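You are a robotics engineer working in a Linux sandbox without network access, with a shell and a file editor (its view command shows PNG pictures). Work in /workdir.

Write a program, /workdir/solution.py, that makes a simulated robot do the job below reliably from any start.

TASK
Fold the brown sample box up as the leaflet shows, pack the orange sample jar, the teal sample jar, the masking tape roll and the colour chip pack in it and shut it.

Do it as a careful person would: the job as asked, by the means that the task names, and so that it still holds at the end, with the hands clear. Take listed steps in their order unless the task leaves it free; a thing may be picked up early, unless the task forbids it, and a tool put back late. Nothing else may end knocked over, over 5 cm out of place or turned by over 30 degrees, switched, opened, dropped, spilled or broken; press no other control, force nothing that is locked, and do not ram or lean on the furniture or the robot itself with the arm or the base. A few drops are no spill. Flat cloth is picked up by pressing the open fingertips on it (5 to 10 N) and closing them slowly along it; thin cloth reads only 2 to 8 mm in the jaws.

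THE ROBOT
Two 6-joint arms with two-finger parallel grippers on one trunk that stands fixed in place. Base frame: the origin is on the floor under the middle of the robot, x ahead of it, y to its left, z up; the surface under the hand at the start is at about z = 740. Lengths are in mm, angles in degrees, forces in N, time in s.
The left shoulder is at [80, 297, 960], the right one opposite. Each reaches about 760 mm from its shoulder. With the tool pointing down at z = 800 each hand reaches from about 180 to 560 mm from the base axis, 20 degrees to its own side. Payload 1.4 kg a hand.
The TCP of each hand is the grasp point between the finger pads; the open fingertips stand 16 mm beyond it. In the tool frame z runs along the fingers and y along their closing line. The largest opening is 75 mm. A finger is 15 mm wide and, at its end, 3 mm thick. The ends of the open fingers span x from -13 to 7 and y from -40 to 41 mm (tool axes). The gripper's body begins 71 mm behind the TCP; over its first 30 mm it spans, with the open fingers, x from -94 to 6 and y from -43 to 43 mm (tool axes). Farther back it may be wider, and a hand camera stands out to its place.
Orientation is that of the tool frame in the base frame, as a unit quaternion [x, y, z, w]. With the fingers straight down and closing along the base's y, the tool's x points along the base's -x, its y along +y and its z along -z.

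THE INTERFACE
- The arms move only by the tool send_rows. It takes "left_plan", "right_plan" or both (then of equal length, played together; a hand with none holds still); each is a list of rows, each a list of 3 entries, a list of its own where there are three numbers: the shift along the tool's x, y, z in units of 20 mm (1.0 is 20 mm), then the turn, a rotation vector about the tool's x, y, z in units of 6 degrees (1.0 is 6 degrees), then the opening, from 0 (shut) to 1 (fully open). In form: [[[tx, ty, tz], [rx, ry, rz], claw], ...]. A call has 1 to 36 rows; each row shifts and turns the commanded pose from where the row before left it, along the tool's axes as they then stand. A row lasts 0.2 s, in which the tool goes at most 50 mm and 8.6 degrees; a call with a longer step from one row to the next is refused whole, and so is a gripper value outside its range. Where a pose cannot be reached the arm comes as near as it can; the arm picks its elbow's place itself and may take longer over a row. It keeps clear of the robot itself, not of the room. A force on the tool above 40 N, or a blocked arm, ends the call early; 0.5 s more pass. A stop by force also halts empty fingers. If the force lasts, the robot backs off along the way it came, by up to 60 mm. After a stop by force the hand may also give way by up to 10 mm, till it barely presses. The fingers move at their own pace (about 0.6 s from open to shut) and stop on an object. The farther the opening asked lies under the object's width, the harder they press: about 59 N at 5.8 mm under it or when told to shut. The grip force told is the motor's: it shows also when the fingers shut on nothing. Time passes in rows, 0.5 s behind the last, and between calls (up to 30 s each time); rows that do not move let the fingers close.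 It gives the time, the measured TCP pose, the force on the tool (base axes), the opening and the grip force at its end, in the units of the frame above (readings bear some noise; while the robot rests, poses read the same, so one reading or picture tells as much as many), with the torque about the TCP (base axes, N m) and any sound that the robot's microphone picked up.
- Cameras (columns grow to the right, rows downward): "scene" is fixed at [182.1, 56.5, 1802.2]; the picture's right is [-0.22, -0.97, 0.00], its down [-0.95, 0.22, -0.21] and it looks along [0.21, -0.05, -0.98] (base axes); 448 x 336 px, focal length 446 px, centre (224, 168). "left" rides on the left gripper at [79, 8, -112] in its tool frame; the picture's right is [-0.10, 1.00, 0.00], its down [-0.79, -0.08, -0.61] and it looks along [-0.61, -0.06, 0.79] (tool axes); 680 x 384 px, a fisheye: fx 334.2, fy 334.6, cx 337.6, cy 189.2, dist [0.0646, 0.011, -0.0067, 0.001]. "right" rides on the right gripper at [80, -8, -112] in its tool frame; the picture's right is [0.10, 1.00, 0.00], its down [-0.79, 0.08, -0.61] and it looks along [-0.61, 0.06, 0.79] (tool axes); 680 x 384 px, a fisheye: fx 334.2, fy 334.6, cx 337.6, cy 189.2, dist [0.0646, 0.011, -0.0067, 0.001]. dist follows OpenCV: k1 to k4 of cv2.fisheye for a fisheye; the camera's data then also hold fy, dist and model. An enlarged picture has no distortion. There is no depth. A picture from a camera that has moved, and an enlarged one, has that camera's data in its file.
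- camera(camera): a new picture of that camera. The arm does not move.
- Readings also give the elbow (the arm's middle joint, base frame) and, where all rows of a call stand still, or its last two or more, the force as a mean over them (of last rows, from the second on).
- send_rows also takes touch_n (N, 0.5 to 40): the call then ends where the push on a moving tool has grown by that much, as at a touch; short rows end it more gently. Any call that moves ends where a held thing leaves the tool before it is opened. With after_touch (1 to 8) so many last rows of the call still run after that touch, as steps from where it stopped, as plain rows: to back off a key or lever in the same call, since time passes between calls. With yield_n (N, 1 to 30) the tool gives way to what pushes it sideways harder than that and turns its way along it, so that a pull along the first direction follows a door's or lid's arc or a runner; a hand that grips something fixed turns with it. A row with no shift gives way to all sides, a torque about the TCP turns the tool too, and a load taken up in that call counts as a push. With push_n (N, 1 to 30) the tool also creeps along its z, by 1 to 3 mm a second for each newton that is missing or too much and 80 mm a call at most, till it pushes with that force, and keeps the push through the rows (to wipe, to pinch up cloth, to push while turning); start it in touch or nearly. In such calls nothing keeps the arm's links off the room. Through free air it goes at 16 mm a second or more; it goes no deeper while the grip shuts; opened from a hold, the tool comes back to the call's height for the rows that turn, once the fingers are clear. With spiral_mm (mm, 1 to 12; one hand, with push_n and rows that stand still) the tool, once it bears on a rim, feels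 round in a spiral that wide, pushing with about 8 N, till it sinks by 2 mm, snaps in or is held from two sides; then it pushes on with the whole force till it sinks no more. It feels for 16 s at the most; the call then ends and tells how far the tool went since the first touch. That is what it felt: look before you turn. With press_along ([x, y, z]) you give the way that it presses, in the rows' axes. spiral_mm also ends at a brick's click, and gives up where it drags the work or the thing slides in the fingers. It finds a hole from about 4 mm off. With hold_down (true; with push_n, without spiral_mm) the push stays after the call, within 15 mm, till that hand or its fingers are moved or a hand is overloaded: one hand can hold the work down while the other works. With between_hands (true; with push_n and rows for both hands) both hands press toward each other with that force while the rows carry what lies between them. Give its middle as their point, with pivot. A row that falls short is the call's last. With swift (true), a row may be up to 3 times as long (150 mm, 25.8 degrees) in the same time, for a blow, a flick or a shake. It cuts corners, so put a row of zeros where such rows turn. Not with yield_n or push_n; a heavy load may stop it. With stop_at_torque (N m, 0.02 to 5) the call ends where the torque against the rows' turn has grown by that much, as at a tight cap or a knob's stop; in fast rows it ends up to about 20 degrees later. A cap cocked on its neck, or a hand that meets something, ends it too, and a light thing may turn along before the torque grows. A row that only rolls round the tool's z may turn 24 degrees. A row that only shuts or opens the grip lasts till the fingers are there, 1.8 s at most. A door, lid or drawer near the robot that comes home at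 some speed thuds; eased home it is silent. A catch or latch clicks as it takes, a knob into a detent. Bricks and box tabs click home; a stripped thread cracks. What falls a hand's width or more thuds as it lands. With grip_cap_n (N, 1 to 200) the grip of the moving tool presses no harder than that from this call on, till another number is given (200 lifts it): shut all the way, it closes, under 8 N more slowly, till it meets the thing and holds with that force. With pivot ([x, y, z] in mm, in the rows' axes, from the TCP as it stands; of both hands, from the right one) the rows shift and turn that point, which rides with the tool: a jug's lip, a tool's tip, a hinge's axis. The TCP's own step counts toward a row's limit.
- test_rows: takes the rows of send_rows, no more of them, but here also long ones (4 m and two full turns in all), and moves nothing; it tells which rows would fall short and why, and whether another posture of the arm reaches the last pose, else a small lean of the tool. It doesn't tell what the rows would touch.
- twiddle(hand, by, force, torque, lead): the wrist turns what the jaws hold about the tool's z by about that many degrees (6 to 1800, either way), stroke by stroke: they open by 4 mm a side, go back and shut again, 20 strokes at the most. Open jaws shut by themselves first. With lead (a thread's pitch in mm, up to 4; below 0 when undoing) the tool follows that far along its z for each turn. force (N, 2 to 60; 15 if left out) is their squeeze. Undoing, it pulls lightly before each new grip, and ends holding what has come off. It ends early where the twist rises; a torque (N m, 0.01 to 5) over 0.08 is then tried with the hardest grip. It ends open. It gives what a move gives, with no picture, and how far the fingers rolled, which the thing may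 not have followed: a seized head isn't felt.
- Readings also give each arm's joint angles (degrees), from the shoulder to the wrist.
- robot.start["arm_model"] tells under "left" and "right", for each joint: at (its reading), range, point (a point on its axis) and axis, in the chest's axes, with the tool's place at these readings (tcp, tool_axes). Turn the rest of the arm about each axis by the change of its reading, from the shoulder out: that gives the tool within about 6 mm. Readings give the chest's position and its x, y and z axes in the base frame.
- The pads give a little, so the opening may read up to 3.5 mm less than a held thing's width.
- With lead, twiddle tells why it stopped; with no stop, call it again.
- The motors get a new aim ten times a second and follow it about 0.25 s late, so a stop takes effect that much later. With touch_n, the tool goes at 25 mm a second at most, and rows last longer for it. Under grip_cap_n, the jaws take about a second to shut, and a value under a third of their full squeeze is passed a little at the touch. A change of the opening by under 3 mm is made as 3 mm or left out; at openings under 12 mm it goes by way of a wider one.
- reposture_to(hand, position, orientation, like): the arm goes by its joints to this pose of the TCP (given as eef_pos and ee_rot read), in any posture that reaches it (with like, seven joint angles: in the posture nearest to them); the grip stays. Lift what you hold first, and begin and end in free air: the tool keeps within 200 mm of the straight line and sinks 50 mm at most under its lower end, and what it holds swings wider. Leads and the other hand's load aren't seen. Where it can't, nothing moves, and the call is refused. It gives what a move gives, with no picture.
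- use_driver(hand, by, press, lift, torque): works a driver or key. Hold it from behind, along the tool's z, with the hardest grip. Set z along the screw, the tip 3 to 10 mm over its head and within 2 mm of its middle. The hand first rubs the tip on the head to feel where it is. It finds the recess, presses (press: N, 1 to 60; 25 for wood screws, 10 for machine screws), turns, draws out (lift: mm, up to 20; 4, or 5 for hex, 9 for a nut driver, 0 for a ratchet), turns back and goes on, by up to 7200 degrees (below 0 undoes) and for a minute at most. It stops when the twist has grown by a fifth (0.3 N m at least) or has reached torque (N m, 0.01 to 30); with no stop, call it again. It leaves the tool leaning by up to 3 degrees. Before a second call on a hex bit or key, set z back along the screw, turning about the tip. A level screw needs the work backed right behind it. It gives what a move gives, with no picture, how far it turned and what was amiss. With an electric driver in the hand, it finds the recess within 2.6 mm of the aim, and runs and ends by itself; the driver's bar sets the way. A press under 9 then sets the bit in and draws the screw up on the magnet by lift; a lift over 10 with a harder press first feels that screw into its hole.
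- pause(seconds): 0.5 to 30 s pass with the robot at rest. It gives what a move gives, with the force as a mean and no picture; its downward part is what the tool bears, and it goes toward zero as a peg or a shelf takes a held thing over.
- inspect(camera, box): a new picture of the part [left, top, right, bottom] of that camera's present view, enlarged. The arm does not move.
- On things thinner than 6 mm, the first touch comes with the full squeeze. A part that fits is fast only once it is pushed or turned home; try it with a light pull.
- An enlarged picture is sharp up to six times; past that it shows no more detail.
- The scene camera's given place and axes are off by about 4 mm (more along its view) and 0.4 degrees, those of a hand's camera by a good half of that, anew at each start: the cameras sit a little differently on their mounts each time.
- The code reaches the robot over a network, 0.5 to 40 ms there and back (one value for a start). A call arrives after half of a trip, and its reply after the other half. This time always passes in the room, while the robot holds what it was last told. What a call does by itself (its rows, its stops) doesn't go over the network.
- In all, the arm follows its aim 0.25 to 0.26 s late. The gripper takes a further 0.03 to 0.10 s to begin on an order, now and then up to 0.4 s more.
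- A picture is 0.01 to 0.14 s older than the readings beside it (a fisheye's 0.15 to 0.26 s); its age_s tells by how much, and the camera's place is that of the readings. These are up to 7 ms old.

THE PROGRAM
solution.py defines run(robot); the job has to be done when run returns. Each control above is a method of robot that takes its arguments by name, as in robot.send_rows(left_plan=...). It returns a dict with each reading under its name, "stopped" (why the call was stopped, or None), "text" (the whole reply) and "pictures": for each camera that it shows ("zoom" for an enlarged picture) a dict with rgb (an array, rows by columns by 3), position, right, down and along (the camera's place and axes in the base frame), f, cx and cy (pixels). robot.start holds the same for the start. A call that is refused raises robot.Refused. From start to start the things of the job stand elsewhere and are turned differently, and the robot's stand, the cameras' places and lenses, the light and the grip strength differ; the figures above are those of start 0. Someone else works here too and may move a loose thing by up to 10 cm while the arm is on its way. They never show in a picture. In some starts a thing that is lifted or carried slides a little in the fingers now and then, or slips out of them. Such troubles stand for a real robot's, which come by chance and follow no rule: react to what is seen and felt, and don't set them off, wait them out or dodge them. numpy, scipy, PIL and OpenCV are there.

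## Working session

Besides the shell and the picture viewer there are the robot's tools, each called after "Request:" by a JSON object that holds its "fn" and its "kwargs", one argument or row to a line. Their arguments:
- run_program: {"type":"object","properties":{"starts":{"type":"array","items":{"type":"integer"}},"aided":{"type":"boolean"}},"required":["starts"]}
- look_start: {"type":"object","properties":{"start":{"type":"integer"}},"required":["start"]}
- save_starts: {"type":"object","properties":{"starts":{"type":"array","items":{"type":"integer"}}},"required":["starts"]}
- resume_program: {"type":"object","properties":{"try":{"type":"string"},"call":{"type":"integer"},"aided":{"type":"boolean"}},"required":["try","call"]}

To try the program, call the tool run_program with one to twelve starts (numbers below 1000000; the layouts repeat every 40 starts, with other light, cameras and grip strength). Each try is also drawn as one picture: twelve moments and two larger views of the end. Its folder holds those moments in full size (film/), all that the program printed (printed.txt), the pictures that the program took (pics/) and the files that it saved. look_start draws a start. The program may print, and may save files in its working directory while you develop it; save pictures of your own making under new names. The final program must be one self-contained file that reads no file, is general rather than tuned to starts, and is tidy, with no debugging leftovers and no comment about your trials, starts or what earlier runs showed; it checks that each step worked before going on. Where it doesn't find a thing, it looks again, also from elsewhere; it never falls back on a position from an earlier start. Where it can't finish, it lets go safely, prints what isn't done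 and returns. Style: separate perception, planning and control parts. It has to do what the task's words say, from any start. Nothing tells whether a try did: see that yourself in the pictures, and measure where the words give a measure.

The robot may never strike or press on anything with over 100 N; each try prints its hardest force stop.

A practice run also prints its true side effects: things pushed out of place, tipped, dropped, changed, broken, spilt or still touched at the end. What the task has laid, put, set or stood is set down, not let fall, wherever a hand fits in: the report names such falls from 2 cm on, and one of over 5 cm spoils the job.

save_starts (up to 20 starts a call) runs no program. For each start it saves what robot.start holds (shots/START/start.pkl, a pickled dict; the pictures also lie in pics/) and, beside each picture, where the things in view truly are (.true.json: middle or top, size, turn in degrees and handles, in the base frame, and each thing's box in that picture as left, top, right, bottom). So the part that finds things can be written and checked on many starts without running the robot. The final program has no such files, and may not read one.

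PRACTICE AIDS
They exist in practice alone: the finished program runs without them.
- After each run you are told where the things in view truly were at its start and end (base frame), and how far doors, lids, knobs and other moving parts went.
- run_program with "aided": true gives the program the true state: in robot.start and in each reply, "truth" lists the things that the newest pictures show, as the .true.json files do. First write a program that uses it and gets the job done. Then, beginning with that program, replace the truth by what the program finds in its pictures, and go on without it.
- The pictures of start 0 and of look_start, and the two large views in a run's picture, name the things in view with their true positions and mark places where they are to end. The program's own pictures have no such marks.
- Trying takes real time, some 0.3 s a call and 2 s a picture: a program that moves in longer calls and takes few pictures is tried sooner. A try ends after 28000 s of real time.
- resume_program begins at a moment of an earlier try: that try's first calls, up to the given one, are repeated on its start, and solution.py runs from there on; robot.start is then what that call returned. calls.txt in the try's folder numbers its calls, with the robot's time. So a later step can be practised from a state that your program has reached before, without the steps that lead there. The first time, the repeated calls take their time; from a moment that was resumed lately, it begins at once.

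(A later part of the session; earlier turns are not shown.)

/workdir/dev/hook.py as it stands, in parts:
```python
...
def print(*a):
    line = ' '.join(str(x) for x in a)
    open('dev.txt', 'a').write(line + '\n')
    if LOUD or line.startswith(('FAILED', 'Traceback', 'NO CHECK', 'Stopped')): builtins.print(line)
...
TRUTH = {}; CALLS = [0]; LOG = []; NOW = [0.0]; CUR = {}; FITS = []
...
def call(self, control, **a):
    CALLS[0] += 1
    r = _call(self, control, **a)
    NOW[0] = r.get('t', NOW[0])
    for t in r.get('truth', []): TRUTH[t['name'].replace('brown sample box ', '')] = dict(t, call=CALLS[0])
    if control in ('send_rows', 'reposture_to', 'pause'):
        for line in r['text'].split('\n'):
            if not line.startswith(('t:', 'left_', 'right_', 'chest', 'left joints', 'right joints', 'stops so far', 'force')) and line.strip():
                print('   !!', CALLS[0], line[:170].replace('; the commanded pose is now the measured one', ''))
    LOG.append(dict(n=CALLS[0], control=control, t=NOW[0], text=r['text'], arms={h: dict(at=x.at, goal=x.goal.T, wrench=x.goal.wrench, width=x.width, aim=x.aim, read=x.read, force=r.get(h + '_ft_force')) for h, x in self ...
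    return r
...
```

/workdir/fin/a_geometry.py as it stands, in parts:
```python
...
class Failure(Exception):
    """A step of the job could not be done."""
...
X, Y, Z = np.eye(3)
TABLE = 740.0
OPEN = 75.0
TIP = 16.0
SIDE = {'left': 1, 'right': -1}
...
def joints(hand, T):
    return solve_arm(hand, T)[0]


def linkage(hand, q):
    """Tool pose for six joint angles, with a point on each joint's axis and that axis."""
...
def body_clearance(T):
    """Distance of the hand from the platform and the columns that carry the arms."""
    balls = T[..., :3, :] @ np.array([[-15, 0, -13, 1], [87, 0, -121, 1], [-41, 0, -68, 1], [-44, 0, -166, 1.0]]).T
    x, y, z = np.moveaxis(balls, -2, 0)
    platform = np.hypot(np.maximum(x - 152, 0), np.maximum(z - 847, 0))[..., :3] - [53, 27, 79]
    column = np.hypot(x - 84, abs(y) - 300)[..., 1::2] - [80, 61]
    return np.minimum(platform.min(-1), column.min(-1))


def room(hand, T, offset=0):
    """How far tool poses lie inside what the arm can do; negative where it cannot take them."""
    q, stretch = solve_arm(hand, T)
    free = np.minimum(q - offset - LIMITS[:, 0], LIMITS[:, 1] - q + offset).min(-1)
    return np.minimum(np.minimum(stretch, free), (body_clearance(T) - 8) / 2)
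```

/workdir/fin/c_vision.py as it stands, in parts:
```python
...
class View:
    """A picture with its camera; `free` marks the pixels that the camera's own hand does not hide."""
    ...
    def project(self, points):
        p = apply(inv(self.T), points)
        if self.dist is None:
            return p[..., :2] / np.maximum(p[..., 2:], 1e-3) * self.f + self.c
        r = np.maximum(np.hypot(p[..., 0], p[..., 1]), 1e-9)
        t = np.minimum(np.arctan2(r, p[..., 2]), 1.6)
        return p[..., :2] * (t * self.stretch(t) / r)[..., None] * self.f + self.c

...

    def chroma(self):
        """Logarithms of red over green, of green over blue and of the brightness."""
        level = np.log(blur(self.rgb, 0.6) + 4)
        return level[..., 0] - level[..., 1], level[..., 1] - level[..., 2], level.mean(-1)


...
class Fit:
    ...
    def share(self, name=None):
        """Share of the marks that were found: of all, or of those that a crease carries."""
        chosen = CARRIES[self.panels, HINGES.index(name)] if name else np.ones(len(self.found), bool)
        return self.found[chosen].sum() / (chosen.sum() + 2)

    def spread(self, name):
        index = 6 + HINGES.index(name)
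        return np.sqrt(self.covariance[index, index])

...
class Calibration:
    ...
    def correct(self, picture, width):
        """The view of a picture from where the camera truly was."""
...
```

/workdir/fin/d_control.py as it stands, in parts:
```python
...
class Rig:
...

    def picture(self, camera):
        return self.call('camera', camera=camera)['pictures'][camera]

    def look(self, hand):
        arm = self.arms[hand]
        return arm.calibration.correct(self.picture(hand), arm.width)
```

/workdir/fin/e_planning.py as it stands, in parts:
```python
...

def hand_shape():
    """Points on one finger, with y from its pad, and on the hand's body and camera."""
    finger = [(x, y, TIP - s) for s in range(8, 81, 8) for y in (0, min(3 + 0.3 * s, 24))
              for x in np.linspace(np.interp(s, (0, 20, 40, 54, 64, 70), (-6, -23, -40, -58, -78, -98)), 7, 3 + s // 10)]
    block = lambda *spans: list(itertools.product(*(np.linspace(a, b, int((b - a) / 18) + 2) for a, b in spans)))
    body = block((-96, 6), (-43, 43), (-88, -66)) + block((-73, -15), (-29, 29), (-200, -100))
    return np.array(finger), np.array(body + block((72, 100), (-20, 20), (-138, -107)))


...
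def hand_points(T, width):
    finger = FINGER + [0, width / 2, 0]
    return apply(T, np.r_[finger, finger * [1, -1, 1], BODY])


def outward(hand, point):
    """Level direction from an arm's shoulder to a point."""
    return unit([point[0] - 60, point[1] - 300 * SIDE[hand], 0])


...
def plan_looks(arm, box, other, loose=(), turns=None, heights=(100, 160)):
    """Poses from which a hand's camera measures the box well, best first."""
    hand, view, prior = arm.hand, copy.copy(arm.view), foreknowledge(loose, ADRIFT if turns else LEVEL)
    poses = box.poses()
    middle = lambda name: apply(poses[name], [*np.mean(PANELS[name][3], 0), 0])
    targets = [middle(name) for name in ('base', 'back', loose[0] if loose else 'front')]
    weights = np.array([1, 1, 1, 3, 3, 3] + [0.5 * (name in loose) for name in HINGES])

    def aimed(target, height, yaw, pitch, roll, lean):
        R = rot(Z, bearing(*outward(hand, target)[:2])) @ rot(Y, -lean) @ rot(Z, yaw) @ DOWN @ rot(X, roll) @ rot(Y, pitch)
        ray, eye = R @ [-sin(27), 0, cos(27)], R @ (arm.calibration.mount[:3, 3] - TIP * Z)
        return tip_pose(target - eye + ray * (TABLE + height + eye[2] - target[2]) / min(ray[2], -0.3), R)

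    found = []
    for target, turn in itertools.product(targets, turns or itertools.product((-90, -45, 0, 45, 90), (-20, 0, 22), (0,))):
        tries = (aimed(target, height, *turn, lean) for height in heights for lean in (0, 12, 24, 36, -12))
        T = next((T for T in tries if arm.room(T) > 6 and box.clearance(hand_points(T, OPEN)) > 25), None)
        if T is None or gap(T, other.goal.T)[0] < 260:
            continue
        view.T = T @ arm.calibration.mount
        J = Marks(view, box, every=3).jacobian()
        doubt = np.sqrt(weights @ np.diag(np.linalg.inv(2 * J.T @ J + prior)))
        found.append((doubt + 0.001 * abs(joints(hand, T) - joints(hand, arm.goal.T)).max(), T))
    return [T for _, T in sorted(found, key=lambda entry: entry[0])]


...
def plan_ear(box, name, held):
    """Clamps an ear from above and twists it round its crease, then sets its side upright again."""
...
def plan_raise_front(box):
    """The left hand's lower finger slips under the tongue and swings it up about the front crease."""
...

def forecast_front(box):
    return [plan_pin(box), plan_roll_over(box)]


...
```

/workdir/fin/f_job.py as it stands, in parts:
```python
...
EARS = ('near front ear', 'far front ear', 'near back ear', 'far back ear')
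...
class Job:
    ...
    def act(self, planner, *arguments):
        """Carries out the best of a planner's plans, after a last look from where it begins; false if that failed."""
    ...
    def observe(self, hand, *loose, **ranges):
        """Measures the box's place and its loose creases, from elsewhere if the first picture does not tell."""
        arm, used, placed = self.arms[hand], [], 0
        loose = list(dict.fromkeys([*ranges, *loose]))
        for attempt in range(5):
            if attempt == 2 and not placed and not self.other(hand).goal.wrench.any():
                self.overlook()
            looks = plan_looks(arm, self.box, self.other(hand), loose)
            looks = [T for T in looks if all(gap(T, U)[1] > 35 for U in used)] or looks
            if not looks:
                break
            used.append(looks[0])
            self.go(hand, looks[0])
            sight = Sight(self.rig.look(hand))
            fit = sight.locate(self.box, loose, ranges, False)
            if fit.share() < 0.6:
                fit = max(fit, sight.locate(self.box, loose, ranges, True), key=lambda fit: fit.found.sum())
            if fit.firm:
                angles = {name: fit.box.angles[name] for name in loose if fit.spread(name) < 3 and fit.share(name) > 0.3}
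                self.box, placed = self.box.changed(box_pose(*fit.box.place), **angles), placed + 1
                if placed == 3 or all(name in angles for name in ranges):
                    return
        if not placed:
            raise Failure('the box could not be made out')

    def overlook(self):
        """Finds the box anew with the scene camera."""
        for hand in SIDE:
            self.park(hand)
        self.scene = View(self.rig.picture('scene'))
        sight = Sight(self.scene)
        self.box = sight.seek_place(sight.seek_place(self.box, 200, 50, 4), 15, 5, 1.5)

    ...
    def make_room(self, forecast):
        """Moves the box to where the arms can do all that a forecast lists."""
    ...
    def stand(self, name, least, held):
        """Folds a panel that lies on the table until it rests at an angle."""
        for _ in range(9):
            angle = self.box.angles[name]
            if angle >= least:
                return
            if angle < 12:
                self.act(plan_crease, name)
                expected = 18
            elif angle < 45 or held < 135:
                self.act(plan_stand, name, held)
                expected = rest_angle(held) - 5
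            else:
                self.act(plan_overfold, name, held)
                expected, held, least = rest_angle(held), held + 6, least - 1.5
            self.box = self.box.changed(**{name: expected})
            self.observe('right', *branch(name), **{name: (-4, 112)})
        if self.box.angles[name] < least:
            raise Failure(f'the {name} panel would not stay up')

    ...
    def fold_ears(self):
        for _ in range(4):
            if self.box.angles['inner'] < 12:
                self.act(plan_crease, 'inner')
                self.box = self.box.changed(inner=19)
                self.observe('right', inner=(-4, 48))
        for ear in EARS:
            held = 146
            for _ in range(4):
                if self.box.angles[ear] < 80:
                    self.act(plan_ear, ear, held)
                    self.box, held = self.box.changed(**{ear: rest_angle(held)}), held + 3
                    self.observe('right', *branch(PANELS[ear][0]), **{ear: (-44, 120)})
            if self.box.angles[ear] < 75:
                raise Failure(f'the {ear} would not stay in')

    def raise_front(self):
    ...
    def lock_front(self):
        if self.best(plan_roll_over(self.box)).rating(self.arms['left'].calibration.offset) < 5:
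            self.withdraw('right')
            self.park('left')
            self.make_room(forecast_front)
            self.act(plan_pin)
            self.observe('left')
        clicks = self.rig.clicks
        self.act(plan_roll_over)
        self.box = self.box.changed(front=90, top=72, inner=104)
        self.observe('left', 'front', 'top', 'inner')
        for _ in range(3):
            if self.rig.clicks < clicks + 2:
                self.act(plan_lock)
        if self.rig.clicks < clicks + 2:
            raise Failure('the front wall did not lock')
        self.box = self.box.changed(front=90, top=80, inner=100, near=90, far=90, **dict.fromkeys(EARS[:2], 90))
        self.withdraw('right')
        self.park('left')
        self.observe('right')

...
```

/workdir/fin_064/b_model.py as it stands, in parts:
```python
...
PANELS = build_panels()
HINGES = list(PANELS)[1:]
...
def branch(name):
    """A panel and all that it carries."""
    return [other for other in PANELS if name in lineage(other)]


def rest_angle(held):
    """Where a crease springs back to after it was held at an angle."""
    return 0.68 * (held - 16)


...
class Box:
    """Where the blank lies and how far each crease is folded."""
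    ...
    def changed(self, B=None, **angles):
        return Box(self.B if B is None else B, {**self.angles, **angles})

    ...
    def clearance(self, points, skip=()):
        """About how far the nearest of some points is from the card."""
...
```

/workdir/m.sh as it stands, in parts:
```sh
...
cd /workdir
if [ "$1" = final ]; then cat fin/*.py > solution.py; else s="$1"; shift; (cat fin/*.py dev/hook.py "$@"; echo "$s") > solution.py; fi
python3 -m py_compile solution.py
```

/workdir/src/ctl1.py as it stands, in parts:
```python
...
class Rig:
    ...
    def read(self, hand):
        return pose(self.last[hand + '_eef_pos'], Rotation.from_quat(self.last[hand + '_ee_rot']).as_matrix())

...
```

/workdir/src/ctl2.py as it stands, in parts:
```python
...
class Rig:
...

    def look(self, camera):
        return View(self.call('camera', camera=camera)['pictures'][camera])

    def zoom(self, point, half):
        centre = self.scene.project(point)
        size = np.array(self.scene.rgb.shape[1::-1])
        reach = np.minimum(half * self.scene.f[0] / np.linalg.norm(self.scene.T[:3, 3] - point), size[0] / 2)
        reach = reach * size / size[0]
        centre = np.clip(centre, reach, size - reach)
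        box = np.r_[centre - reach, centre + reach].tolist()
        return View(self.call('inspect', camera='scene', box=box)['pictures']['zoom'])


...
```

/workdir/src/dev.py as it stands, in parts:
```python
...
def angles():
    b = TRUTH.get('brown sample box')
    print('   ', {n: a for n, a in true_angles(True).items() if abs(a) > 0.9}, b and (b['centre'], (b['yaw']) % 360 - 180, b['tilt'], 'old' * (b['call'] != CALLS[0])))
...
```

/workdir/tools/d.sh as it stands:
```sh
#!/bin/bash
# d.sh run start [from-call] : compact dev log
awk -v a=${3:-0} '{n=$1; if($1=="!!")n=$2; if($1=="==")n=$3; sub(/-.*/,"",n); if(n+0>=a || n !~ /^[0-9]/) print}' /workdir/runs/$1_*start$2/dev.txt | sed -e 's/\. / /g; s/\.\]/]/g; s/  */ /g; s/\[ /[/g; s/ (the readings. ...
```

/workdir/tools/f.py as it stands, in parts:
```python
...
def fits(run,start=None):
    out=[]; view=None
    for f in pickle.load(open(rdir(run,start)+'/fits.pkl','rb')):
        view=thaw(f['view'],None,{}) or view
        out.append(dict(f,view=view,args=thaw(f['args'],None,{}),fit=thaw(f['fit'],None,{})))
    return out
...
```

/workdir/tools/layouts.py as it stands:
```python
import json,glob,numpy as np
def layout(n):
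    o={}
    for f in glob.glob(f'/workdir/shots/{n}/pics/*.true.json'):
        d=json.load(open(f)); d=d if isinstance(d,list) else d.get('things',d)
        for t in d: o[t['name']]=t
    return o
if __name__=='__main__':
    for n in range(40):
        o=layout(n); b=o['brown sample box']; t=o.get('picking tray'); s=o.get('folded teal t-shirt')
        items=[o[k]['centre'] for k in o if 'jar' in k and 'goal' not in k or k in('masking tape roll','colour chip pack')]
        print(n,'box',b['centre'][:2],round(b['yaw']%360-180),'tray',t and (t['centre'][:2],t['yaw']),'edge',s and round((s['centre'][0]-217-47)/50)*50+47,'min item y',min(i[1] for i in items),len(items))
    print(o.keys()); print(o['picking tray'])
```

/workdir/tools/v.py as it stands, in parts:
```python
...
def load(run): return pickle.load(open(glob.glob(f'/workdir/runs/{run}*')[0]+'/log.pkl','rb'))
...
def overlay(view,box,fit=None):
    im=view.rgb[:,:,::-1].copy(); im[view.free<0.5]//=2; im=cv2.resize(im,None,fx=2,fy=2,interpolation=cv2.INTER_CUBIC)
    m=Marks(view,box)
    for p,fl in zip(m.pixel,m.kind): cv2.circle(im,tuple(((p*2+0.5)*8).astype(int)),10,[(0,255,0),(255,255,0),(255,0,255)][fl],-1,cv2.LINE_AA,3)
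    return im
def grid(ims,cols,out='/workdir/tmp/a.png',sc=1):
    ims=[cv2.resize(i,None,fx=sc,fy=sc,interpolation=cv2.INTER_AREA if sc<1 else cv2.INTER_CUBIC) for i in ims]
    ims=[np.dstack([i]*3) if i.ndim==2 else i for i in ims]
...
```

```bash
cd /workdir && sed -n '/^def load/,$p' tools/v.py && cat > tmp/o1.py <<'E'
exec(open('/workdir/tools/f.py').read())
F=[f for f in fits('065',37) if f['n'] in (349,351) and f['kind']=='locate']
f=F[0]; v=f['view']
tb=Box(f['truth'][0],{k:a for k,a in f['truth'][1].items() if k in HINGES})
print(tb.place,tb.angles, f['args'][0].place)
grid([overlay(v,f['fit'].box),overlay(v,tb)],'tmp/o.png',1)
E
python3 tmp/o1.py
```

```text
def load(run): return pickle.load(open(glob.glob(f'/workdir/runs/{run}*')[0]+'/log.pkl','rb'))
def tcp(st,h): return pose(st[h+'_eef_pos'],Rotation.from_quat(st[h+'_ee_rot']).as_matrix())
NAMES = {'right side': 'near', 'left side': 'far', 'front wall': 'front', 'wall top': 'top', 'inner wall': 'inner', 'back wall': 'back', 'lid': 'lid', 'tuck flap': 'flap'}
def myname(n): n=n.replace('brown sample box ',''); return NAMES.get(n) or n.replace('right', 'near').replace('left', 'far').replace('lid wing', 'wing').replace('lid ', '')
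def overlay(view,box,fit=None):
    im=view.rgb[:,:,::-1].copy(); im[view.free<0.5]//=2; im=cv2.resize(im,None,fx=2,fy=2,interpolation=cv2.INTER_CUBIC)
    m=Marks(view,box)
    for p,fl in zip(m.pixel,m.kind): cv2.circle(im,tuple(((p*2+0.5)*8).astype(int)),10,[(0,255,0),(255,255,0),(255,0,255)][fl],-1,cv2.LINE_AA,3)
    return im
def grid(ims,cols,out='/workdir/tmp/a.png',sc=1):
    ims=[cv2.resize(i,None,fx=sc,fy=sc,interpolation=cv2.INTER_AREA if sc<1 else cv2.INTER_CUBIC) for i in ims]
    ims=[np.dstack([i]*3) if i.ndim==2 else i for i in ims]
    H=max(i.shape[0] for i in ims);W=max(i.shape[1] for i in ims)
    o=[cv2.copyMakeBorder(i,0,H-i.shape[0],0,W-i.shape[1],0) for i in ims]
    while len(o)%cols:o.append(o[0]*0)
    cv2.imwrite(out,np.vstack([np.hstack(o[i:i+cols]) for i in range(0,len(o),cols)]))
(np.float64(392.0), np.float64(-218.0), np.float64(-2.0)) {'front': 89.6, 'top': 69.9, 'inner': 105.5, 'back': 0.0, 'lid': -0.0, 'flap': 0.0, 'far': 89.2, 'far wing': 0.4, 'far front ear': 89.6, 'far back ear': 86.9, 'near': 88.9, 'near wing': 0.6, 'near front ear': 89.6, 'near back ear': 86.2} (np.float64(392.3711920393893), np.float64(-227.54112562777897), np.float64(-1.8674092117237449))Traceback (most recent call last):
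  File "/workdir/tmp/o1.py", line 6, in <module>
    grid([overlay(v,f['fit'].box),overlay(v,tb)],'tmp/o.png',1)
    ~~~~^^^^^^^^^^^^^^^^^^^^^^^^^^^^^^^^^^^^^^^^^^^^^^^^^^^^^^^
  File "<string>", line 15, in grid
TypeError: unsupported operand type(s) for %: 'int' and 'str'
```

```bash
cd /workdir && sed -i "s#,'tmp/o.png',1)#,2,'tmp/o.png',0.6)#" tmp/o1.py && python3 tmp/o1.py
```

```text
(np.float64(392.0), np.float64(-218.0), np.float64(-2.0)) {'front': 89.6, 'top': 69.9, 'inner': 105.5, 'back': 0.0, 'lid': -0.0, 'flap': 0.0, 'far': 89.2, 'far wing': 0.4, 'far front ear': 89.6, 'far back ear': 86.9, 'near': 88.9, 'near wing': 0.6, 'near front ear': 89.6, 'near back ear': 86.2} (np.float64(392.3711920393893), np.float64(-227.54112562777897), np.float64(-1.8674092117237449))
```

View /workdir/tmp/o.png

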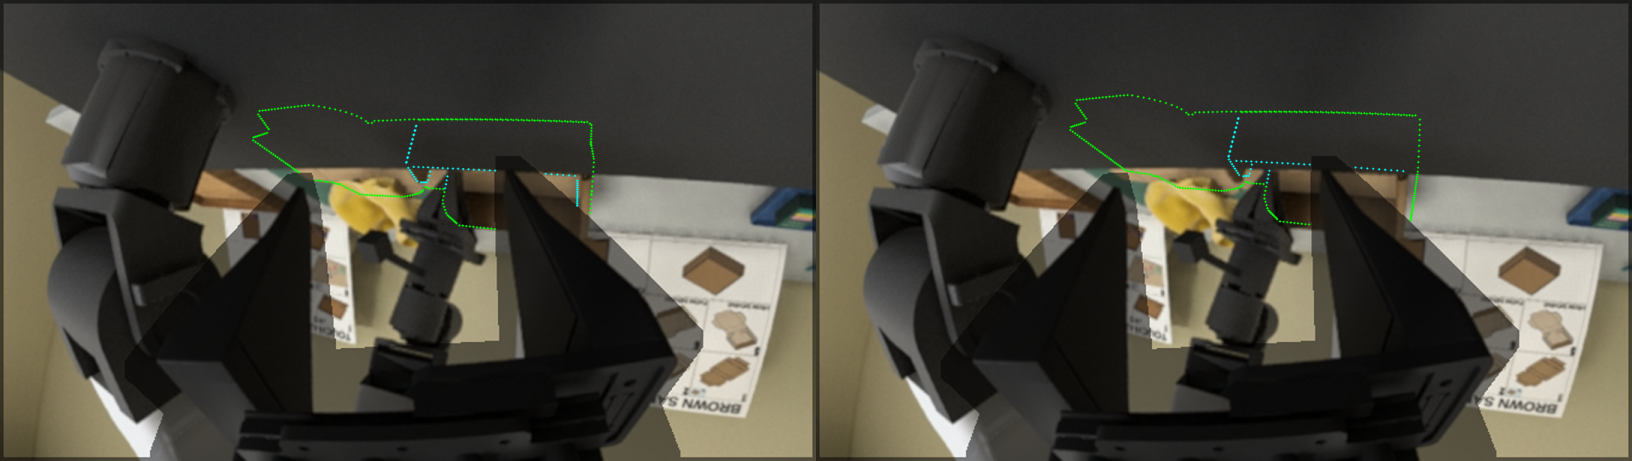

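```bash
cd /workdir && cat tools/layouts.py && python3 tools/layouts.py && python3 - <<'E'
import json
t=json.load(open('/workdir/shots/17/pics/000_scene.true.json'))
for x in (t if isinstance(t,list) else t.get('things',t)):
    if 'box ' not in x['name']: print(x)
E
```

```text
import json,glob,numpy as np
def layout(n):
    o={}
    for f in glob.glob(f'/workdir/shots/{n}/pics/*.true.json'):
        d=json.load(open(f)); d=d if isinstance(d,list) else d.get('things',d)
        for t in d: o[t['name']]=t
    return o
if __name__=='__main__':
    for n in range(40):
        o=layout(n); b=o['brown sample box']; t=o.get('picking tray'); s=o.get('folded teal t-shirt')
        items=[o[k]['centre'] for k in o if 'jar' in k and 'goal' not in k or k in('masking tape roll','colour chip pack')]
        print(n,'box',b['centre'][:2],round(b['yaw']%360-180),'tray',t and (t['centre'][:2],t['yaw']),'edge',s and round((s['centre'][0]-217-47)/50)*50+47,'min item y',min(i[1] for i in items),len(items))
    print(o.keys()); print(o['picking tray'])
0 box [478.0, -85.0] 25 tray ([482.0, 263.0], -90.0) edge 197 min item y 223.0 4
1 box [389.0, -294.0] 19 tray None edge 197 min item y -14.0 4
2 box [454.0, -108.0] -6 tray ([473.0, 209.0], -94.0) edge 297 min item y 167.0 4
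3 box [326.0, -279.0] -3 tray ([335.0, 110.0], -92.0) edge None min item y 68.0 4
4 box [468.0, -188.0] -4 tray ([419.0, 177.0], -95.0) edge 247 min item y 134.0 4
5 box [521.0, -169.0] -13 tray None edge 347 min item y 156.0 4
6 box [419.0, -106.0] 6 tray ([376.0, 213.0], -76.0) edge None min item y 164.0 4
7 box [455.0, -166.0] 18 tray None edge 297 min item y 165.0 4
8 box [350.0, -208.0] 26 tray ([370.0, 141.0], -79.0) edge 197 min item y 94.0 4
9 box [432.0, -161.0] 20 tray None edge 297 min item y 148.0 4
10 box [484.0, -261.0] 19 tray ([535.0, 49.0], -96.0) edge None min item y 5.0 4
11 box [372.0, -251.0] 3 tray ([402.0, 78.0], -86.0) edge 197 min item y 36.0 4
12 box [488.0, -213.0] 5 tray None edge 347 min item y 117.0 4
13 box [294.0, -129.0] 7 tray ([360.0, 178.0], -86.0) edge None min item y 136.0 4
14 box [449.0, -163.0] 21 tray None edge 247 min item y 114.0 4
15 box [446.0, -169.0] -7 tray None edge 297 min item y 66.0 4
16 box [423.0, -177.0] 13 tray ([430.0, 182.0], -100.0) edge 197 min item y 136.0 4
17 box [404.0, -114.0] 9 tray ([355.0, 193.0], -87.0) edge 147 min item y 152.0 4
18 box [348.0, -145.0] 29 tray ([400.0, 170.0], -87.0) edge None min item y 130.0 4
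19 box [432.0, -148.0] -1 tray None edge 197 min item y 135.0 4
20 box [290.0, -302.0] 21 tray None edge 147 min item y -24.0 4
21 box [396.0, -242.0] -23 tray None edge 197 min item y 55.0 4
22 box [435.0, -171.0] -14 tray None edge 247 min item y 132.0 4
23 box [381.0, -243.0] 16 tray None edge 197 min item y 33.0 4
24 box [518.0, -185.0] -3 tray ([478.0, 132.0], -84.0) edge 297 min item y 89.0 4
25 box [427.0, -257.0] 3 tray ([383.0, 85.0], -85.0) edge 197 min item y 43.0 4
26 box [404.0, -240.0] -8 tray None edge 247 min item y 17.0 4
27 box [437.0, -205.0] 7 tray ([418.0, 120.0], -68.0) edge 247 min item y 67.0 4
28 box [358.0, -108.0] 5 tray ([419.0, 188.0], -103.0) edge 147 min item y 140.0 4
29 box [472.0, -229.0] 15 tray ([496.0, 88.0], -102.0) edge 297 min item y 40.0 4
30 box [528.0, -240.0] -23 tray None edge 297 min item y 18.0 4
31 box [369.0, -204.0] 16 tray ([417.0, 111.0], -88.0) edge None min item y 71.0 4
32 box [399.0, -224.0] 6 tray None edge 197 min item y 40.0 4
33 box [386.0, -114.0] 13 tray None edge 197 min item y 173.0 4
34 box [512.0, -189.0] -7 tray None edge 297 min item y 83.0 4
35 box [460.0, -199.0] 0 tray None edge 247 min item y 51.0 4
36 box [465.0, -118.0] 6 tray None edge 297 min item y 141.0 4
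37 box [344.0, -171.0] 34 tray ([404.0, 142.0], -86.0) edge None min item y 101.0 4
38 box [419.0, -127.0] -9 tray ([425.0, 218.0], -79.0) edge 247 min item y 172.0 4
39 box [379.0, -160.0] 3 tray ([461.0, 186.0], -104.0) edge 247 min item y 137.0 4
dict_keys(['brown sample box', 'orange sample jar', 'brown sample box inside', 'teal sample jar', 'masking tape roll', 'colour chip pack', 'brown sample box right front ear', 'brown sample box right side', 'brown sample box front wall', 'brown sample box wall top', 'brown sample box inner wall', 'picking tray', 'folded teal t-shirt', 'brown sample box right back ear', 'brown sample box back wall'])
{'name': 'picking tray', 'centre': [461.0, 186.0, 747.0], 'size': [170.0, 200.0, 14.0], 'yaw': -104.0, 'tilt': 0, 'foot_top_z': [740.0, 754.0], 'box': [250, 55, 400, 204]}
{'name': 'brown sample box', 'centre': [404.0, -114.0, 741.0], 'size': [183.0, 173.0, 3.0], 'yaw': -171.0, 'tilt': 0, 'foot_top_z': [740.0, 743.0], 'box': [188, 151, 285, 211]}
{'name': 'orange sample jar', 'centre': [305.0, 228.0, 759.0], 'size': [39.0, 39.0, 30.0], 'yaw': -87.0, 'tilt': 0, 'foot_top_z': [744.0, 774.0], 'box': [167, 103, 181, 118]}
{'name': 'teal sample jar', 'centre': [309.0, 152.0, 759.0], 'size': [39.0, 39.0, 30.0], 'yaw': -87.0, 'tilt': 0, 'foot_top_z': [744.0, 774.0], 'box': [172, 115, 187, 130]}
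{'name': 'masking tape roll', 'centre': [395.0, 231.0, 753.0], 'size': [53.0, 53.0, 19.0], 'yaw': -177.0, 'tilt': 0, 'foot_top_z': [744.0, 763.0], 'box': [195, 101, 212, 115]}
{'name': 'colour chip pack', 'centre': [399.0, 155.0, 753.0], 'size': [36.0, 64.0, 18.0], 'yaw': -87.0, 'tilt': 0, 'foot_top_z': [744.0, 762.0], 'box': [198, 113, 222, 127]}
{'name': 'picking tray', 'centre': [355.0, 193.0, 747.0], 'size': [170.0, 200.0, 14.0], 'yaw': -87.0, 'tilt': 0, 'foot_top_z': [740.0, 754.0], 'box': [156, 99, 233, 139]}
{'name': 'folded teal t-shirt', 'centre': [364.0, 478.0, 792.0], 'size': [189.0, 229.0, 21.0], 'yaw': -90.0, 'tilt': 0, 'foot_top_z': [782.0, 802.0], 'box': [147, 56, 215, 80]}
{'name': 'folded teal t-shirt', 'centre': [377.0, 477.0, 771.0], 'size': [189.0, 229.0, 21.0], 'yaw': -89.0, 'tilt': 0, 'foot_top_z': [758.0, 783.0], 'box': [152, 62, 216, 86]}
{'name': 'folded teal t-shirt', 'centre': [368.0, 480.0, 750.0], 'size': [189.0, 229.0, 21.0], 'yaw': -91.0, 'tilt': 0, 'foot_top_z': [738.0, 762.0], 'box': [149, 75, 211, 91]}
```

```bash
cd /workdir && cat > tmp/o2.py <<'E'
exec(open('/workdir/tools/f.py').read())
IT=['orange sample jar','teal sample jar','masking tape roll','colour chip pack']
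for n in range(40):
    o=layout(n)
    print(n,*[str(np.array(o[k]['centre'][:2]).astype(int))+('%4d'%(o[k]['yaw']%180) if 'pack' in k else '') if k in o else '--' for k in IT], sep=' ')
ims=[]
for n in (10,17,0,20):
    p=pickle.load(open(f'/workdir/shots/{n}/start.pkl','rb'))
    for c in ('left',):
        ims.append(p['pictures'][c]['rgb'][:,:,::-1])
grid(ims,2,'tmp/o.png',1.2)
E
python3 tmp/o2.py
```

```text
0 [434 301] [434 225] [524 299] [524 223]  90
1 [331  59] [353 -14] [417  83] [440  11] 107
2 [427 251] [422 175] [517 242] [512 167]  86
3 [289 150] [286  74] [379 144] [376  68]  88
4 [374 219] [368 144] [464 210] [457 134]  85
5 [526 232] [533 156] [616 238] [623 162]  95
6 [320 238] [339 164] [408 258] [427 185] 104
7 [484 243] [484 167] [574 241] [574 165]  90
8 [316 169] [330  94] [404 184] [419 109] 101
9 [460 223] [472 148] [549 235] [561 160]  99
10 [491  92] [483  17] [581  81] [573   5]  84
11 [351 112] [357  36] [441 117] [447  41]  94
12 [493 196] [491 120] [582 193] [581 117]  89
13 [310 212] [315 136] [400 217] [405 141]  94
14 [467 205] [455 130] [556 189] [544 114]  81
15 [469 157] [457  82] [557 141] [545  66]  81
16 [389 228] [376 153] [477 210] [464 136]  80
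17 [305 228] [309 152] [395 231] [399 155]  93
18 [351 206] [354 130] [441 208] [444 132]  93
19 [400 226] [389 151] [489 210] [478 135]  81
20 [326  49] [346 -24] [413  71] [433  -2] 106
21 [322 130] [329  55] [412 136] [418  61]  95
22 [479 208] [484 132] [569 212] [574 136]  94
23 [400 135] [378  62] [486 106] [463  33]  73
24 [426 165] [434  89] [516 173] [524  97]  96
25 [333 119] [339  43] [422 124] [428  48]  95
26 [439  96] [438  20] [529  93] [528  17]  90
27 [360 138] [388  67] [444 169] [472  99] 112
28 [381 236] [364 162] [468 214] [452 140]  77
29 [457 135] [441  61] [544 114] [528  40]  78
30 [539 129] [502  63] [617  85] [581  18]  61
31 [367 147] [370  71] [457 149] [460  73]  92
32 [375 114] [394  40] [463 134] [482  61] 104
33 [391 246] [412 173] [477 270] [499 197] 107
34 [494 158] [506  83] [584 169] [595  94]  99
35 [371 126] [381  51] [460 137] [470  61]  98
36 [449 220] [448 144] [539 217] [538 141]  89
37 [354 176] [359 101] [444 181] [449 105]  94
38 [371 246] [385 172] [459 262] [474 187] 101
39 [423 235] [405 161] [510 211] [491 137]  76
```

View /workdir/tmp/o.png

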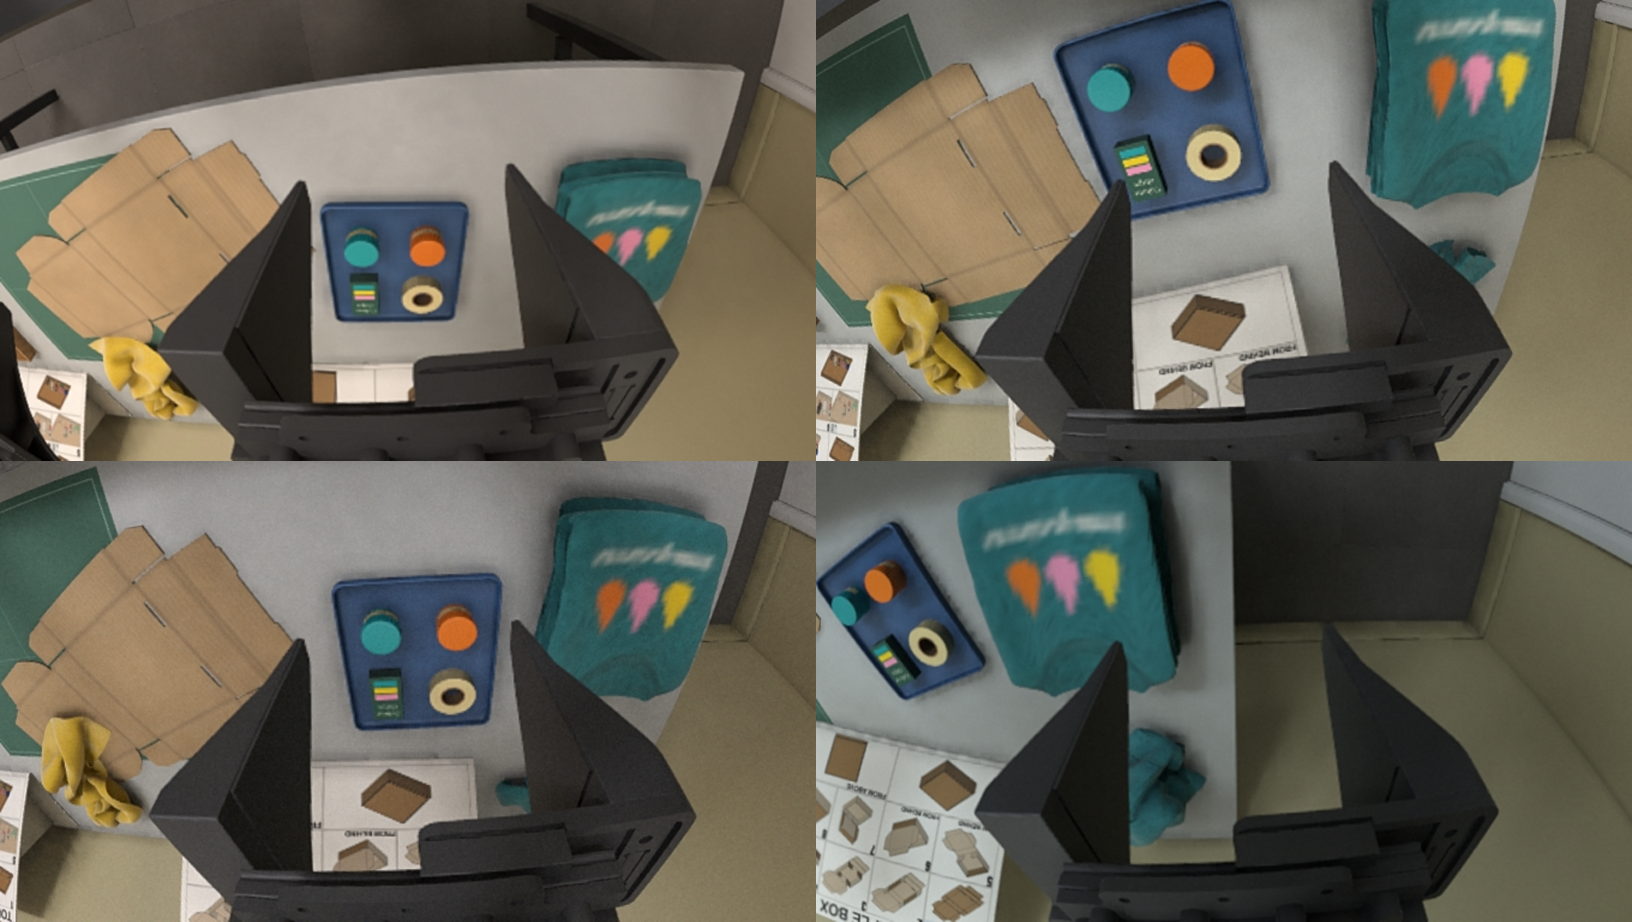

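```bash
cd /workdir && cat exp/e43.py; for r in 054 055 057 058 059; do echo "--- $r"; grep -v "^   *!!\|^==" runs/${r}_*/printed.txt | cut -c1-210 | tail -14; done; grep -n "def outer" -A4 src/skills.py; grep -n "def hover" -A12 src/skills.py
```

```text
def run(robot):
    f = resume(robot,'055',765); box=f.box; rig=f.rig; arm=f.arm; left=rig.arms['left']
    try:
        cut = Section(box, 'front', 53, 0, -1, 20); v=box.B[:3,1].copy(); B=box.B.copy()
        def face(vv,z,F=0,down=0):
            tip=box.at(0,vv+3,z)
            return Step(cut.hand(tip,-17,0),0,-F*v-down*Z,tip)
        def where(tag):
            t=apply(inv(B)@left.at,[0,0,16]); r=apply(inv(B)@arm.at,[0,37.5,16]), apply(inv(B)@arm.at,[0,-37.5,16])
            f.note('%s L %s R %s %s'%(tag,t[1:],r[0][1:],r[1][1:]),cut,arm=left); print('     box v',apply(inv(B),true_box()[:3,3])[1].round(1))
        S=left.goal.T
        rig.move(arm,[corner(f,30,0.3)],stride=10); rig.settle(arm,2); where('raised')
        rig.move(left,[Step(S)],lead=0); rig.move(left,[pose(35*v+10*Z)@S,face(140,66)]); rig.move(left,[face(110,66)],stride=8); rig.settle(left); where('ready')
        checkpoint(f)
        for vv,F in ((97,2),(88,5),(80,8),(74,9)):
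            rig.move(arm,[corner(f,30,0.3,hook=0.6*F)],stride=10)
            rig.move(left,[face(vv,62,F)],stride=5); where('push %d'%vv)
        checkpoint(f)
        for a,p in ((22,1),(16,1.7),(10,2.5)):
            rig.move(arm,[corner(f,a,p,hook=5)],stride=10); where('down %d'%a)
        checkpoint(f)
    except Failure as e: print(e)
    finally: dump()
--- 054
645 free a 55.3 z 0.4 roll 17.2 w 74.9 g 0 F [-2.  0.  5.] {'near wing': 92.8} [363.0, -175.0, 742.0] -10.0  
CHECKPOINT 646 
665 free a 5.6 z 43.7 roll 0.7 w 74.9 g 0 F [-2.  3. -0.] {'flap': 20.2} [363.0, -169.0, 742.0] -11.0  
CHECKPOINT 666 
686 over a -4.6 z 25.3 roll 13.0 w 2.3 g 58 F [ 3. -3.  4.] {'flap': 102.1} [366.0, -179.0, 742.0] -12.0  
690 free a -23.6 z 61.0 roll -32.7 w 44.8 g 0 F [ 1. -1. -2.] {'flap': 56.2} [372.0, -173.0, 742.0] -12.0  
CHECKPOINT 691 
[50, 53, 49, 47, 47, 41, 32, 20, 5, -12] [ 0.4  0.4 -0.8]
720 up off [ 4.5 -3.5 -3.7] rot [-0.8  1.1  0.1] w 2.3 g 57 F [-4. -4. -0.] {'inner': 99.7, 'lid': 12.5, 'flap': 54.3} [374.0, -172.0, 742.0] -12.0  
725 free off [ 5.2 -2.5 -3. ] rot [ 0.2  0.3 -0.4] w 36.1 g 0 F [-1. -0. -2.] {'near back ear': 87.4, 'lid': -0.5, 'flap': 55.7} [373.0, -171.0, 741.0] -13.0  
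CHECKPOINT 726 
730 held off [-2.2  3.3 -7.6] rot [1.6 2.6 0. ] w 0.0 g 43 F [-4. -0. -1.] {'back': 21.6, 'lid': -2.9, 'far back ear': 87.1} [373.0, -171.0, 741.0] -13.0  
732 rest off [-0.3  0.2 -8.5] rot [ 1.   2.5 -0.6] w 0.0 g 43 F [-2.  4.  0.] {} [373.0, -171.0, 741.0] -13.0  
CHECKPOINT 746 
--- 055
730 under off [ -3.5 -21.8  -5.9] rot [-4.4 -0.5 -1.3] w 0.0 g 43 F [ -3. -10.   3.] {'top': 81.7, 'inner': 98.7, 'lid': -3.4} [383.0, -157.0, 742.0] -12.0  
733 held off [ -0.1 -14.   -7.1] rot [-2.   1.9 -2. ] w 0.0 g 43 F [-6. -8.  5.] {'lid': 16.0, 'flap': 53.3} [388.0, -155.0, 741.0] -11.0  
735 rest off [-1.2  0.8 -6.1] rot [ 0.6  2.6 -0.7] w 0.0 g 43 F [-0.  4. -1.] {'lid': 4.8} [387.0, -155.0, 741.0] -11.0  
752 stop off [-1.2  4.2 -6.4] rot [1.2 0.6 0.6] w 58.9 g 0 F [-1.  0. 13.] {'back': 49.5, 'front': 89.5, 'top': 80.6} [377.0, -164.0, 741.0] -12.0  
CHECKPOINT 753 
755 low off [-8.4  3.  -6.2] rot [ 0.5  2.6 -0. ] w 74.9 g 0 F [-0. -0.  1.] {} [378.0, -159.0, 741.0] -13.0  
757 push 90 off [-10.5  10.9  -2.6] rot [3.  2.8 1.2] w 74.9 g 0 F [ 1. -3. -4.] {'near back ear': 89.5, 'back': 87.9, 'lid': 7.8, 'far back ear': 89.5} [378.0, -158.0, 742.0] -13.0  
759 push 60 off [-11.3   7.5  -7.2] rot [1.6 3.  0.6] w 74.9 g 0 F [-4. -2.  4.] {'back': 90.5, 'lid': 31.8} [377.0, -158.0, 741.0] -13.0  
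761 push 45 off [-10.6   7.4  -8. ] rot [1.6 3.5 0.3] w 74.9 g 0 F [-2. -1. -0.] {'lid': 48.5} [377.0, -158.0, 741.0] -13.0  
763 push 30 off [-9.6  5.5 -8.3] rot [1.  2.5 0.3] w 74.9 g 0 F [-0.  0.  0.] {'lid': 64.8} [377.0, -158.0, 741.0] -13.0  
765 push 20 off [-9.3  3.6 -6.7] rot [1.7 2.6 0.1] w 74.9 g 0 F [ 0. -2.  3.] {'lid': 72.4} [377.0, -158.0, 741.0] -13.0  
CHECKPOINT 765 
--- 057
784 push 88 L [83.6 63.5] R [-29.1  89.7] [-85.4  40.1] a 3.0 z 62.0 roll -18.3 w 0.0 g 44 F [-4.  8. -0.] {'lid': 53.7, 'flap': 79.5} [383.0, -150.0, 741.0] -11.0  
     box v 9.1
787 push 80 L [61.5 68.8] R [-25.3  95.5] [-79.8  44. ] a 25.1 z 67.3 roll -20.8 w 0.0 g 44 F [-3.  8.  0.] {'back': 89.5, 'lid': 48.0, 'flap': 109.0} [382.0, -141.0, 742.0] -8.0  
     box v 17.7
790 push 74 L [52.3 70. ] R [-24.3  97. ] [-78.4  45. ] a 34.3 z 68.5 roll -21.5 w 0.0 g 44 F [-3.  9. -1.] {'lid': 46.0, 'flap': 119.7} [382.0, -139.0, 741.0] -8.0  
     box v 19.6
CHECKPOINT 790 
792 down 22 L [57.5 67.6] R [-20.4  94.4] [-78.8  47.3] a 29.1 z 66.1 roll -20.6 w 0.0 g 44 F [-3. 11. -1.] {'lid': 46.7} [382.0, -136.0, 741.0] -7.0  
     box v 22.6
794 down 16 L [66.5 59.5] R [-16.9  90.4] [-79.3  48.8] a 20.1 z 58.0 roll -18.6 w 0.0 g 44 F [-0. 11. -1.] {'lid': 51.0} [382.0, -136.0, 741.0] -7.0  
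     box v 22.6
796 down 10 L [75.6 53.9] R [-14.5  81. ] [-81.3  46.8] a 11.0 z 52.4 roll -16.8 w 0.0 g 44 F [ 2.  5. -1.] {'back': 87.9, 'lid': 65.4, 'flap': 112.6} [382.0, -136.0, 741.0] -6.0  
     box v 22.6
CHECKPOINT 796 
--- 058
791 push 83 L [91.7 58.3] R [-95.3  33.7] back 90.0 lid 69.3 flap 79.4 box v 4.5 167.0
     tip v 89.8
793 push 79 L [85.  58.2] R [-94.9  34.5] back 90.0 lid 68.2 flap 88.5 box v 4.5 168.0
     tip v 83.0
795 push 76 L [80.4 58. ] R [-95.1  34.9] back 90.0 lid 67.7 flap 94.5 box v 4.5 168.0
     tip v 78.4
797 push 73 L [79.9 58. ] R [-95.1  35. ] back 90.0 lid 67.6 flap 95.0 box v 4.5 168.0
     tip v 78.0
799 push 70 L [76.  57.8] R [-95.  35.] back 89.9 lid 67.4 flap 100.2 box v 5.5 168.0
     tip v 73.8
CHECKPOINT 799 
801 down 16 L [76.8 54.3] R [-94.2  36.8] back 90.5 lid 68.2 flap 103.4 box v 7.5 169.0
803 down 10 L [76.7 52.6] R [-98.3  35.1] back 86.7 lid 82.7 flap 101.0 box v 7.5 169.0
CHECKPOINT 803 
--- 059
806 left off L [ 92.1 102.4] R [-108.9   33.1] back 87.1 lid 86.3 flap 91.4 box v -2.9 169.0
808 down 5 L [ 92.2 103.5] R [-102.9   28.5] back 90.5 lid 91.9 flap 88.4 box v -0.2 169.0
810 down 0 L [ 92.1 103.6] R [-104.    33.1] back 90.5 lid 91.9 flap 88.4 box v -0.2 169.0
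812 down 0 L [ 92.  103.8] R [-104.9   33.1] back 90.5 lid 91.9 flap 88.4 box v -0.2 169.0
CHECKPOINT 812 
814 on L [63.7 60.3] R [-104.9   33. ] back 90.5 lid 91.9 flap 88.4 box v -0.2 169.0
816 pressed L [67.8 44.1] R [-104.9   33. ] back 90.5 lid 91.9 flap 88.4 box v -0.2 169.0
CHECKPOINT 817 
819 left free L [ 63.  105.8] R [-104.8   33.1] back 90.5 lid 91.9 flap 88.4 box v 0.8 169.0
822 right free L [ 64.3 105.6] R [-113.2   59.6] back 87.7 lid 94.6 flap 85.2 box v 1.8 169.0
824 later L [ 63.1 109.3] R [-114.    61.9] back 87.7 lid 94.6 flap 85.2 box v 1.8 169.0
CHECKPOINT 824 
51:    def outer(self, tip, roll, width):
52-        return self.hand(tip, roll, -width)
53-
54-    def stand(self, a, roll, width, z=0.0):
55-        return self.hand(self.spot(a, z), roll, width)
69:    def hover(self, T, jaws, clear=90, arm=None):
70-        """Goes over a pose by way of free air."""
71-        arm, top = arm or self.arm, TABLE + TIP + clear
72-        lifted = lambda A: eased(arm.name, pose([*A[:2, 3], max(A[2, 3], top)], A[:3, :3]))
73-        self.rig.move(arm, [lifted(arm.goal.T)])
74-        self.rig.travel(arm, lifted(T), jaws)
75-        self.rig.move(arm, [eased(arm.name, T, 1)])
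76-        self.rig.settle(arm, 1.5)
77-
78-    def seat(self, cut, angle, press=20):
79-        """Straddles a low panel, one fingertip in its crease and one at its edge, and takes it."""
80-        rig, arm, lean = self.rig, self.arm, -2.5
81-        wide = min(OPEN, cut.edge(angle)[0] + 15)
```

```bash
cd /workdir && python3 - <<'E'
import re
def sub(f,a,b,n=1):
    s=open(f).read(); assert s.count(a)>=1,(f,a); open(f,'w').write(s.replace(a,b,n))
sub('fin/c_vision.py','''    def chroma(self):''','''    def hide(self, points, radius):
        """Marks balls round some points as hidden."""
        for pixel, far in zip(self.project(points), np.linalg.norm(points - self.eye, axis=1)):
            if abs(pixel).max() < 2000:
                cv2.circle(self.free, pixel.astype(int).tolist(), int(self.f[0] * radius / far), 0, -1)

    def chroma(self):''')
sub('fin/d_control.py','''    def picture(self, camera):
        return self.call('camera', camera=camera)['pictures'][camera]

    def look(self, hand):
        arm = self.arms[hand]
        return arm.calibration.correct(self.picture(hand), arm.width)
''','''    def look(self, camera):
        """A view taken once the arms have come to rest, without what they hide."""
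        self.call('pause', seconds=0.9)
        picture, own = self.call('camera', camera=camera)['pictures'][camera], self.arms.get(camera)
        view = own.calibration.correct(picture, own.width) if own else View(picture)
        for arm in self.arms.values():
            if arm is not own:
                elbow, wrist = linkage(arm.hand, joints(arm.hand, arm.at))[1][2:4]
                view.hide(hand_points(arm.at, arm.width), 11)
                view.hide(np.linspace(elbow, wrist, 10), 40)
        return view
''')
s=open('fin/f_job.py').read().replace("View(self.rig.picture('scene'))","self.rig.look('scene')"); open('fin/f_job.py','w').write(s)
# hand shape moves to geometry
s=open('fin/e_planning.py').read()
i,j=s.index('def hand_shape'),s.index('def outward')
shape=s[i:j]; open('fin/e_planning.py','w').write(s[:i]+s[j:])
open('fin/a_geometry.py','a').write('\n\n'+shape.rstrip()+'\n')
sub('fin/e_planning.py','''        T = next((T for T in tries if arm.room(T) > 6 and box.clearance(hand_points(T, OPEN)) > 25), None)
''','''        T = next((T for T in tries if arm.room(T) > 6 and (T @ arm.calibration.mount)[0, 3] > PLATFORM
                  and box.clearance(hand_points(T, OPEN)) > 25), None)
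''')
sub('fin/a_geometry.py','TABLE = 740.0\n','TABLE = 740.0\nPLATFORM = 152.0\n')
sub('fin/a_geometry.py','np.maximum(x - 152, 0)','np.maximum(x - PLATFORM, 0)')
sub('fin/f_job.py',"fit.spread(name) < 3 and fit.share(name) > 0.3}","fit.spread(name) < 3 and fit.share(name) > 0.5}")
sub('fin/f_job.py','''        for ear in EARS:
            held = 146
            for _ in range(4):
                if self.box.angles[ear] < 80:
                    self.act(plan_ear, ear, held)
                    self.box, held = self.box.changed(**{ear: rest_angle(held)}), held + 3
                    self.observe('right', *branch(PANELS[ear][0]), **{ear: (-44, 120)})
            if self.box.angles[ear] < 75:
                raise Failure(f'the {ear} would not stay in')
''','''        self.make_room(forecast_ears)
        for ear in EARS:
            for held in (146, 146, 149, 152, None):
                self.observe('right', *branch(PANELS[ear][0]), **{ear: (-44, 120)})
                if self.box.angles[ear] >= (80 if held else 75):
                    break
                if not held:
                    raise Failure(f'the {ear} would not stay in')
                self.act(plan_ear, ear, held)
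                self.box = self.box.changed(**{ear: rest_angle(held)})
''')
sub('fin/f_job.py','''        if self.box.angles[name] < least:
            raise''','''        if self.box.angles[name] < least - 4:
            raise''')
sub('fin/e_planning.py','''def forecast_front''','''def forecast_ears(box):
    return [plan_raise_front(box), *(plan_ear(box, ear, 146) for ear in EARS if box.angles[ear] < 80)]


def forecast_front''')
sub('fin/f_job.py','''        self.box = self.box.changed(front=90, top=72, inner=104)
        self.observe('left', 'front', 'top', 'inner')
''','''        self.box = self.box.changed(front=90, top=72, inner=104)
        self.observe('left', 'front', 'top', 'inner')
''')
sub('dev/hook.py','''    for t in r.get('truth', []): TRUTH''','''    for t in r.get('truth', []):
        o = TRUTH.get(t['name'])
        if o and 'shirt' not in t['name'] and 'box' not in t['name'] and control == 'camera' and np.linalg.norm(np.subtract(o['centre'], t['centre'])) > 2.5: print('   **', CALLS[0], t['name'], o['centre'], t['centre'], t.get('tilt'))
    for t in r.get('truth', []): TRUTH''')
E
cat dev/hook.py | grep -n "TRUTH\[" ; sed -i 's/if(\$1=="!!")n=\$2;/if($1=="!!"||$1=="**")n=$2;/' tools/d.sh; ./m.sh "STOP='none'" && echo ok; ls runs | tail -3; df -h /workdir | tail -1
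```

```text
18:    b = TRUTH['brown sample box']; return box_pose(*b['centre'][:2], b['yaw'] - 180)
27:    for t in r.get('truth', []): TRUTH[t['name'].replace('brown sample box ', '')] = dict(t, call=CALLS[0])
120:        for t in robot.start.get('truth', []): TRUTH[t['name'].replace('brown sample box ', '')] = dict(t, call=0)
ok
065_start5
065_start8
066_start8
/dev/vda        252G  3.7G   78G   5% /
```

```bash
cd /workdir && cat > tmp/o3.py <<'E'
exec(open('/workdir/tools/f.py').read())
IT=['orange sample jar','teal sample jar','masking tape roll','colour chip pack']
crops=[];S={}
for n in range(40):
    o=layout(n); p=pickle.load(open(f'/workdir/shots/{n}/start.pkl','rb'))
    for c in ('left','scene'):
        v=View(p['pictures'][c]); ch=np.stack(v.chroma(),-1)
        tr={t['name']:t for t in (lambda d:d if isinstance(d,list) else d['things'])(json.load(open(f'/workdir/shots/{n}/pics/000_{c}.true.json')))}
        for k in IT:
            if k not in tr: continue
            l,t,r,b=tr[k]['box']; cx,cy=(l+r)//2,(t+b)//2
            if c=='left' and n in (0,3,9,17,28,33) : 
                crops.append(cv2.resize(np.pad(v.rgb,((60,60),(60,60),(0,0)))[cy+15:cy+105,cx+15:cx+105,::-1],None,fx=2.2,fy=2.2,interpolation=cv2.INTER_CUBIC))
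grid(crops,8,'tmp/o.png',1)
E
python3 tmp/o3.py
```

```text
Traceback (most recent call last):
  File "/workdir/tmp/o3.py", line 11, in <module>
    l,t,r,b=tr[k]['box']; cx,cy=(l+r)//2,(t+b)//2
            ~~~~~^^^^^^^
KeyError: 'box'
```

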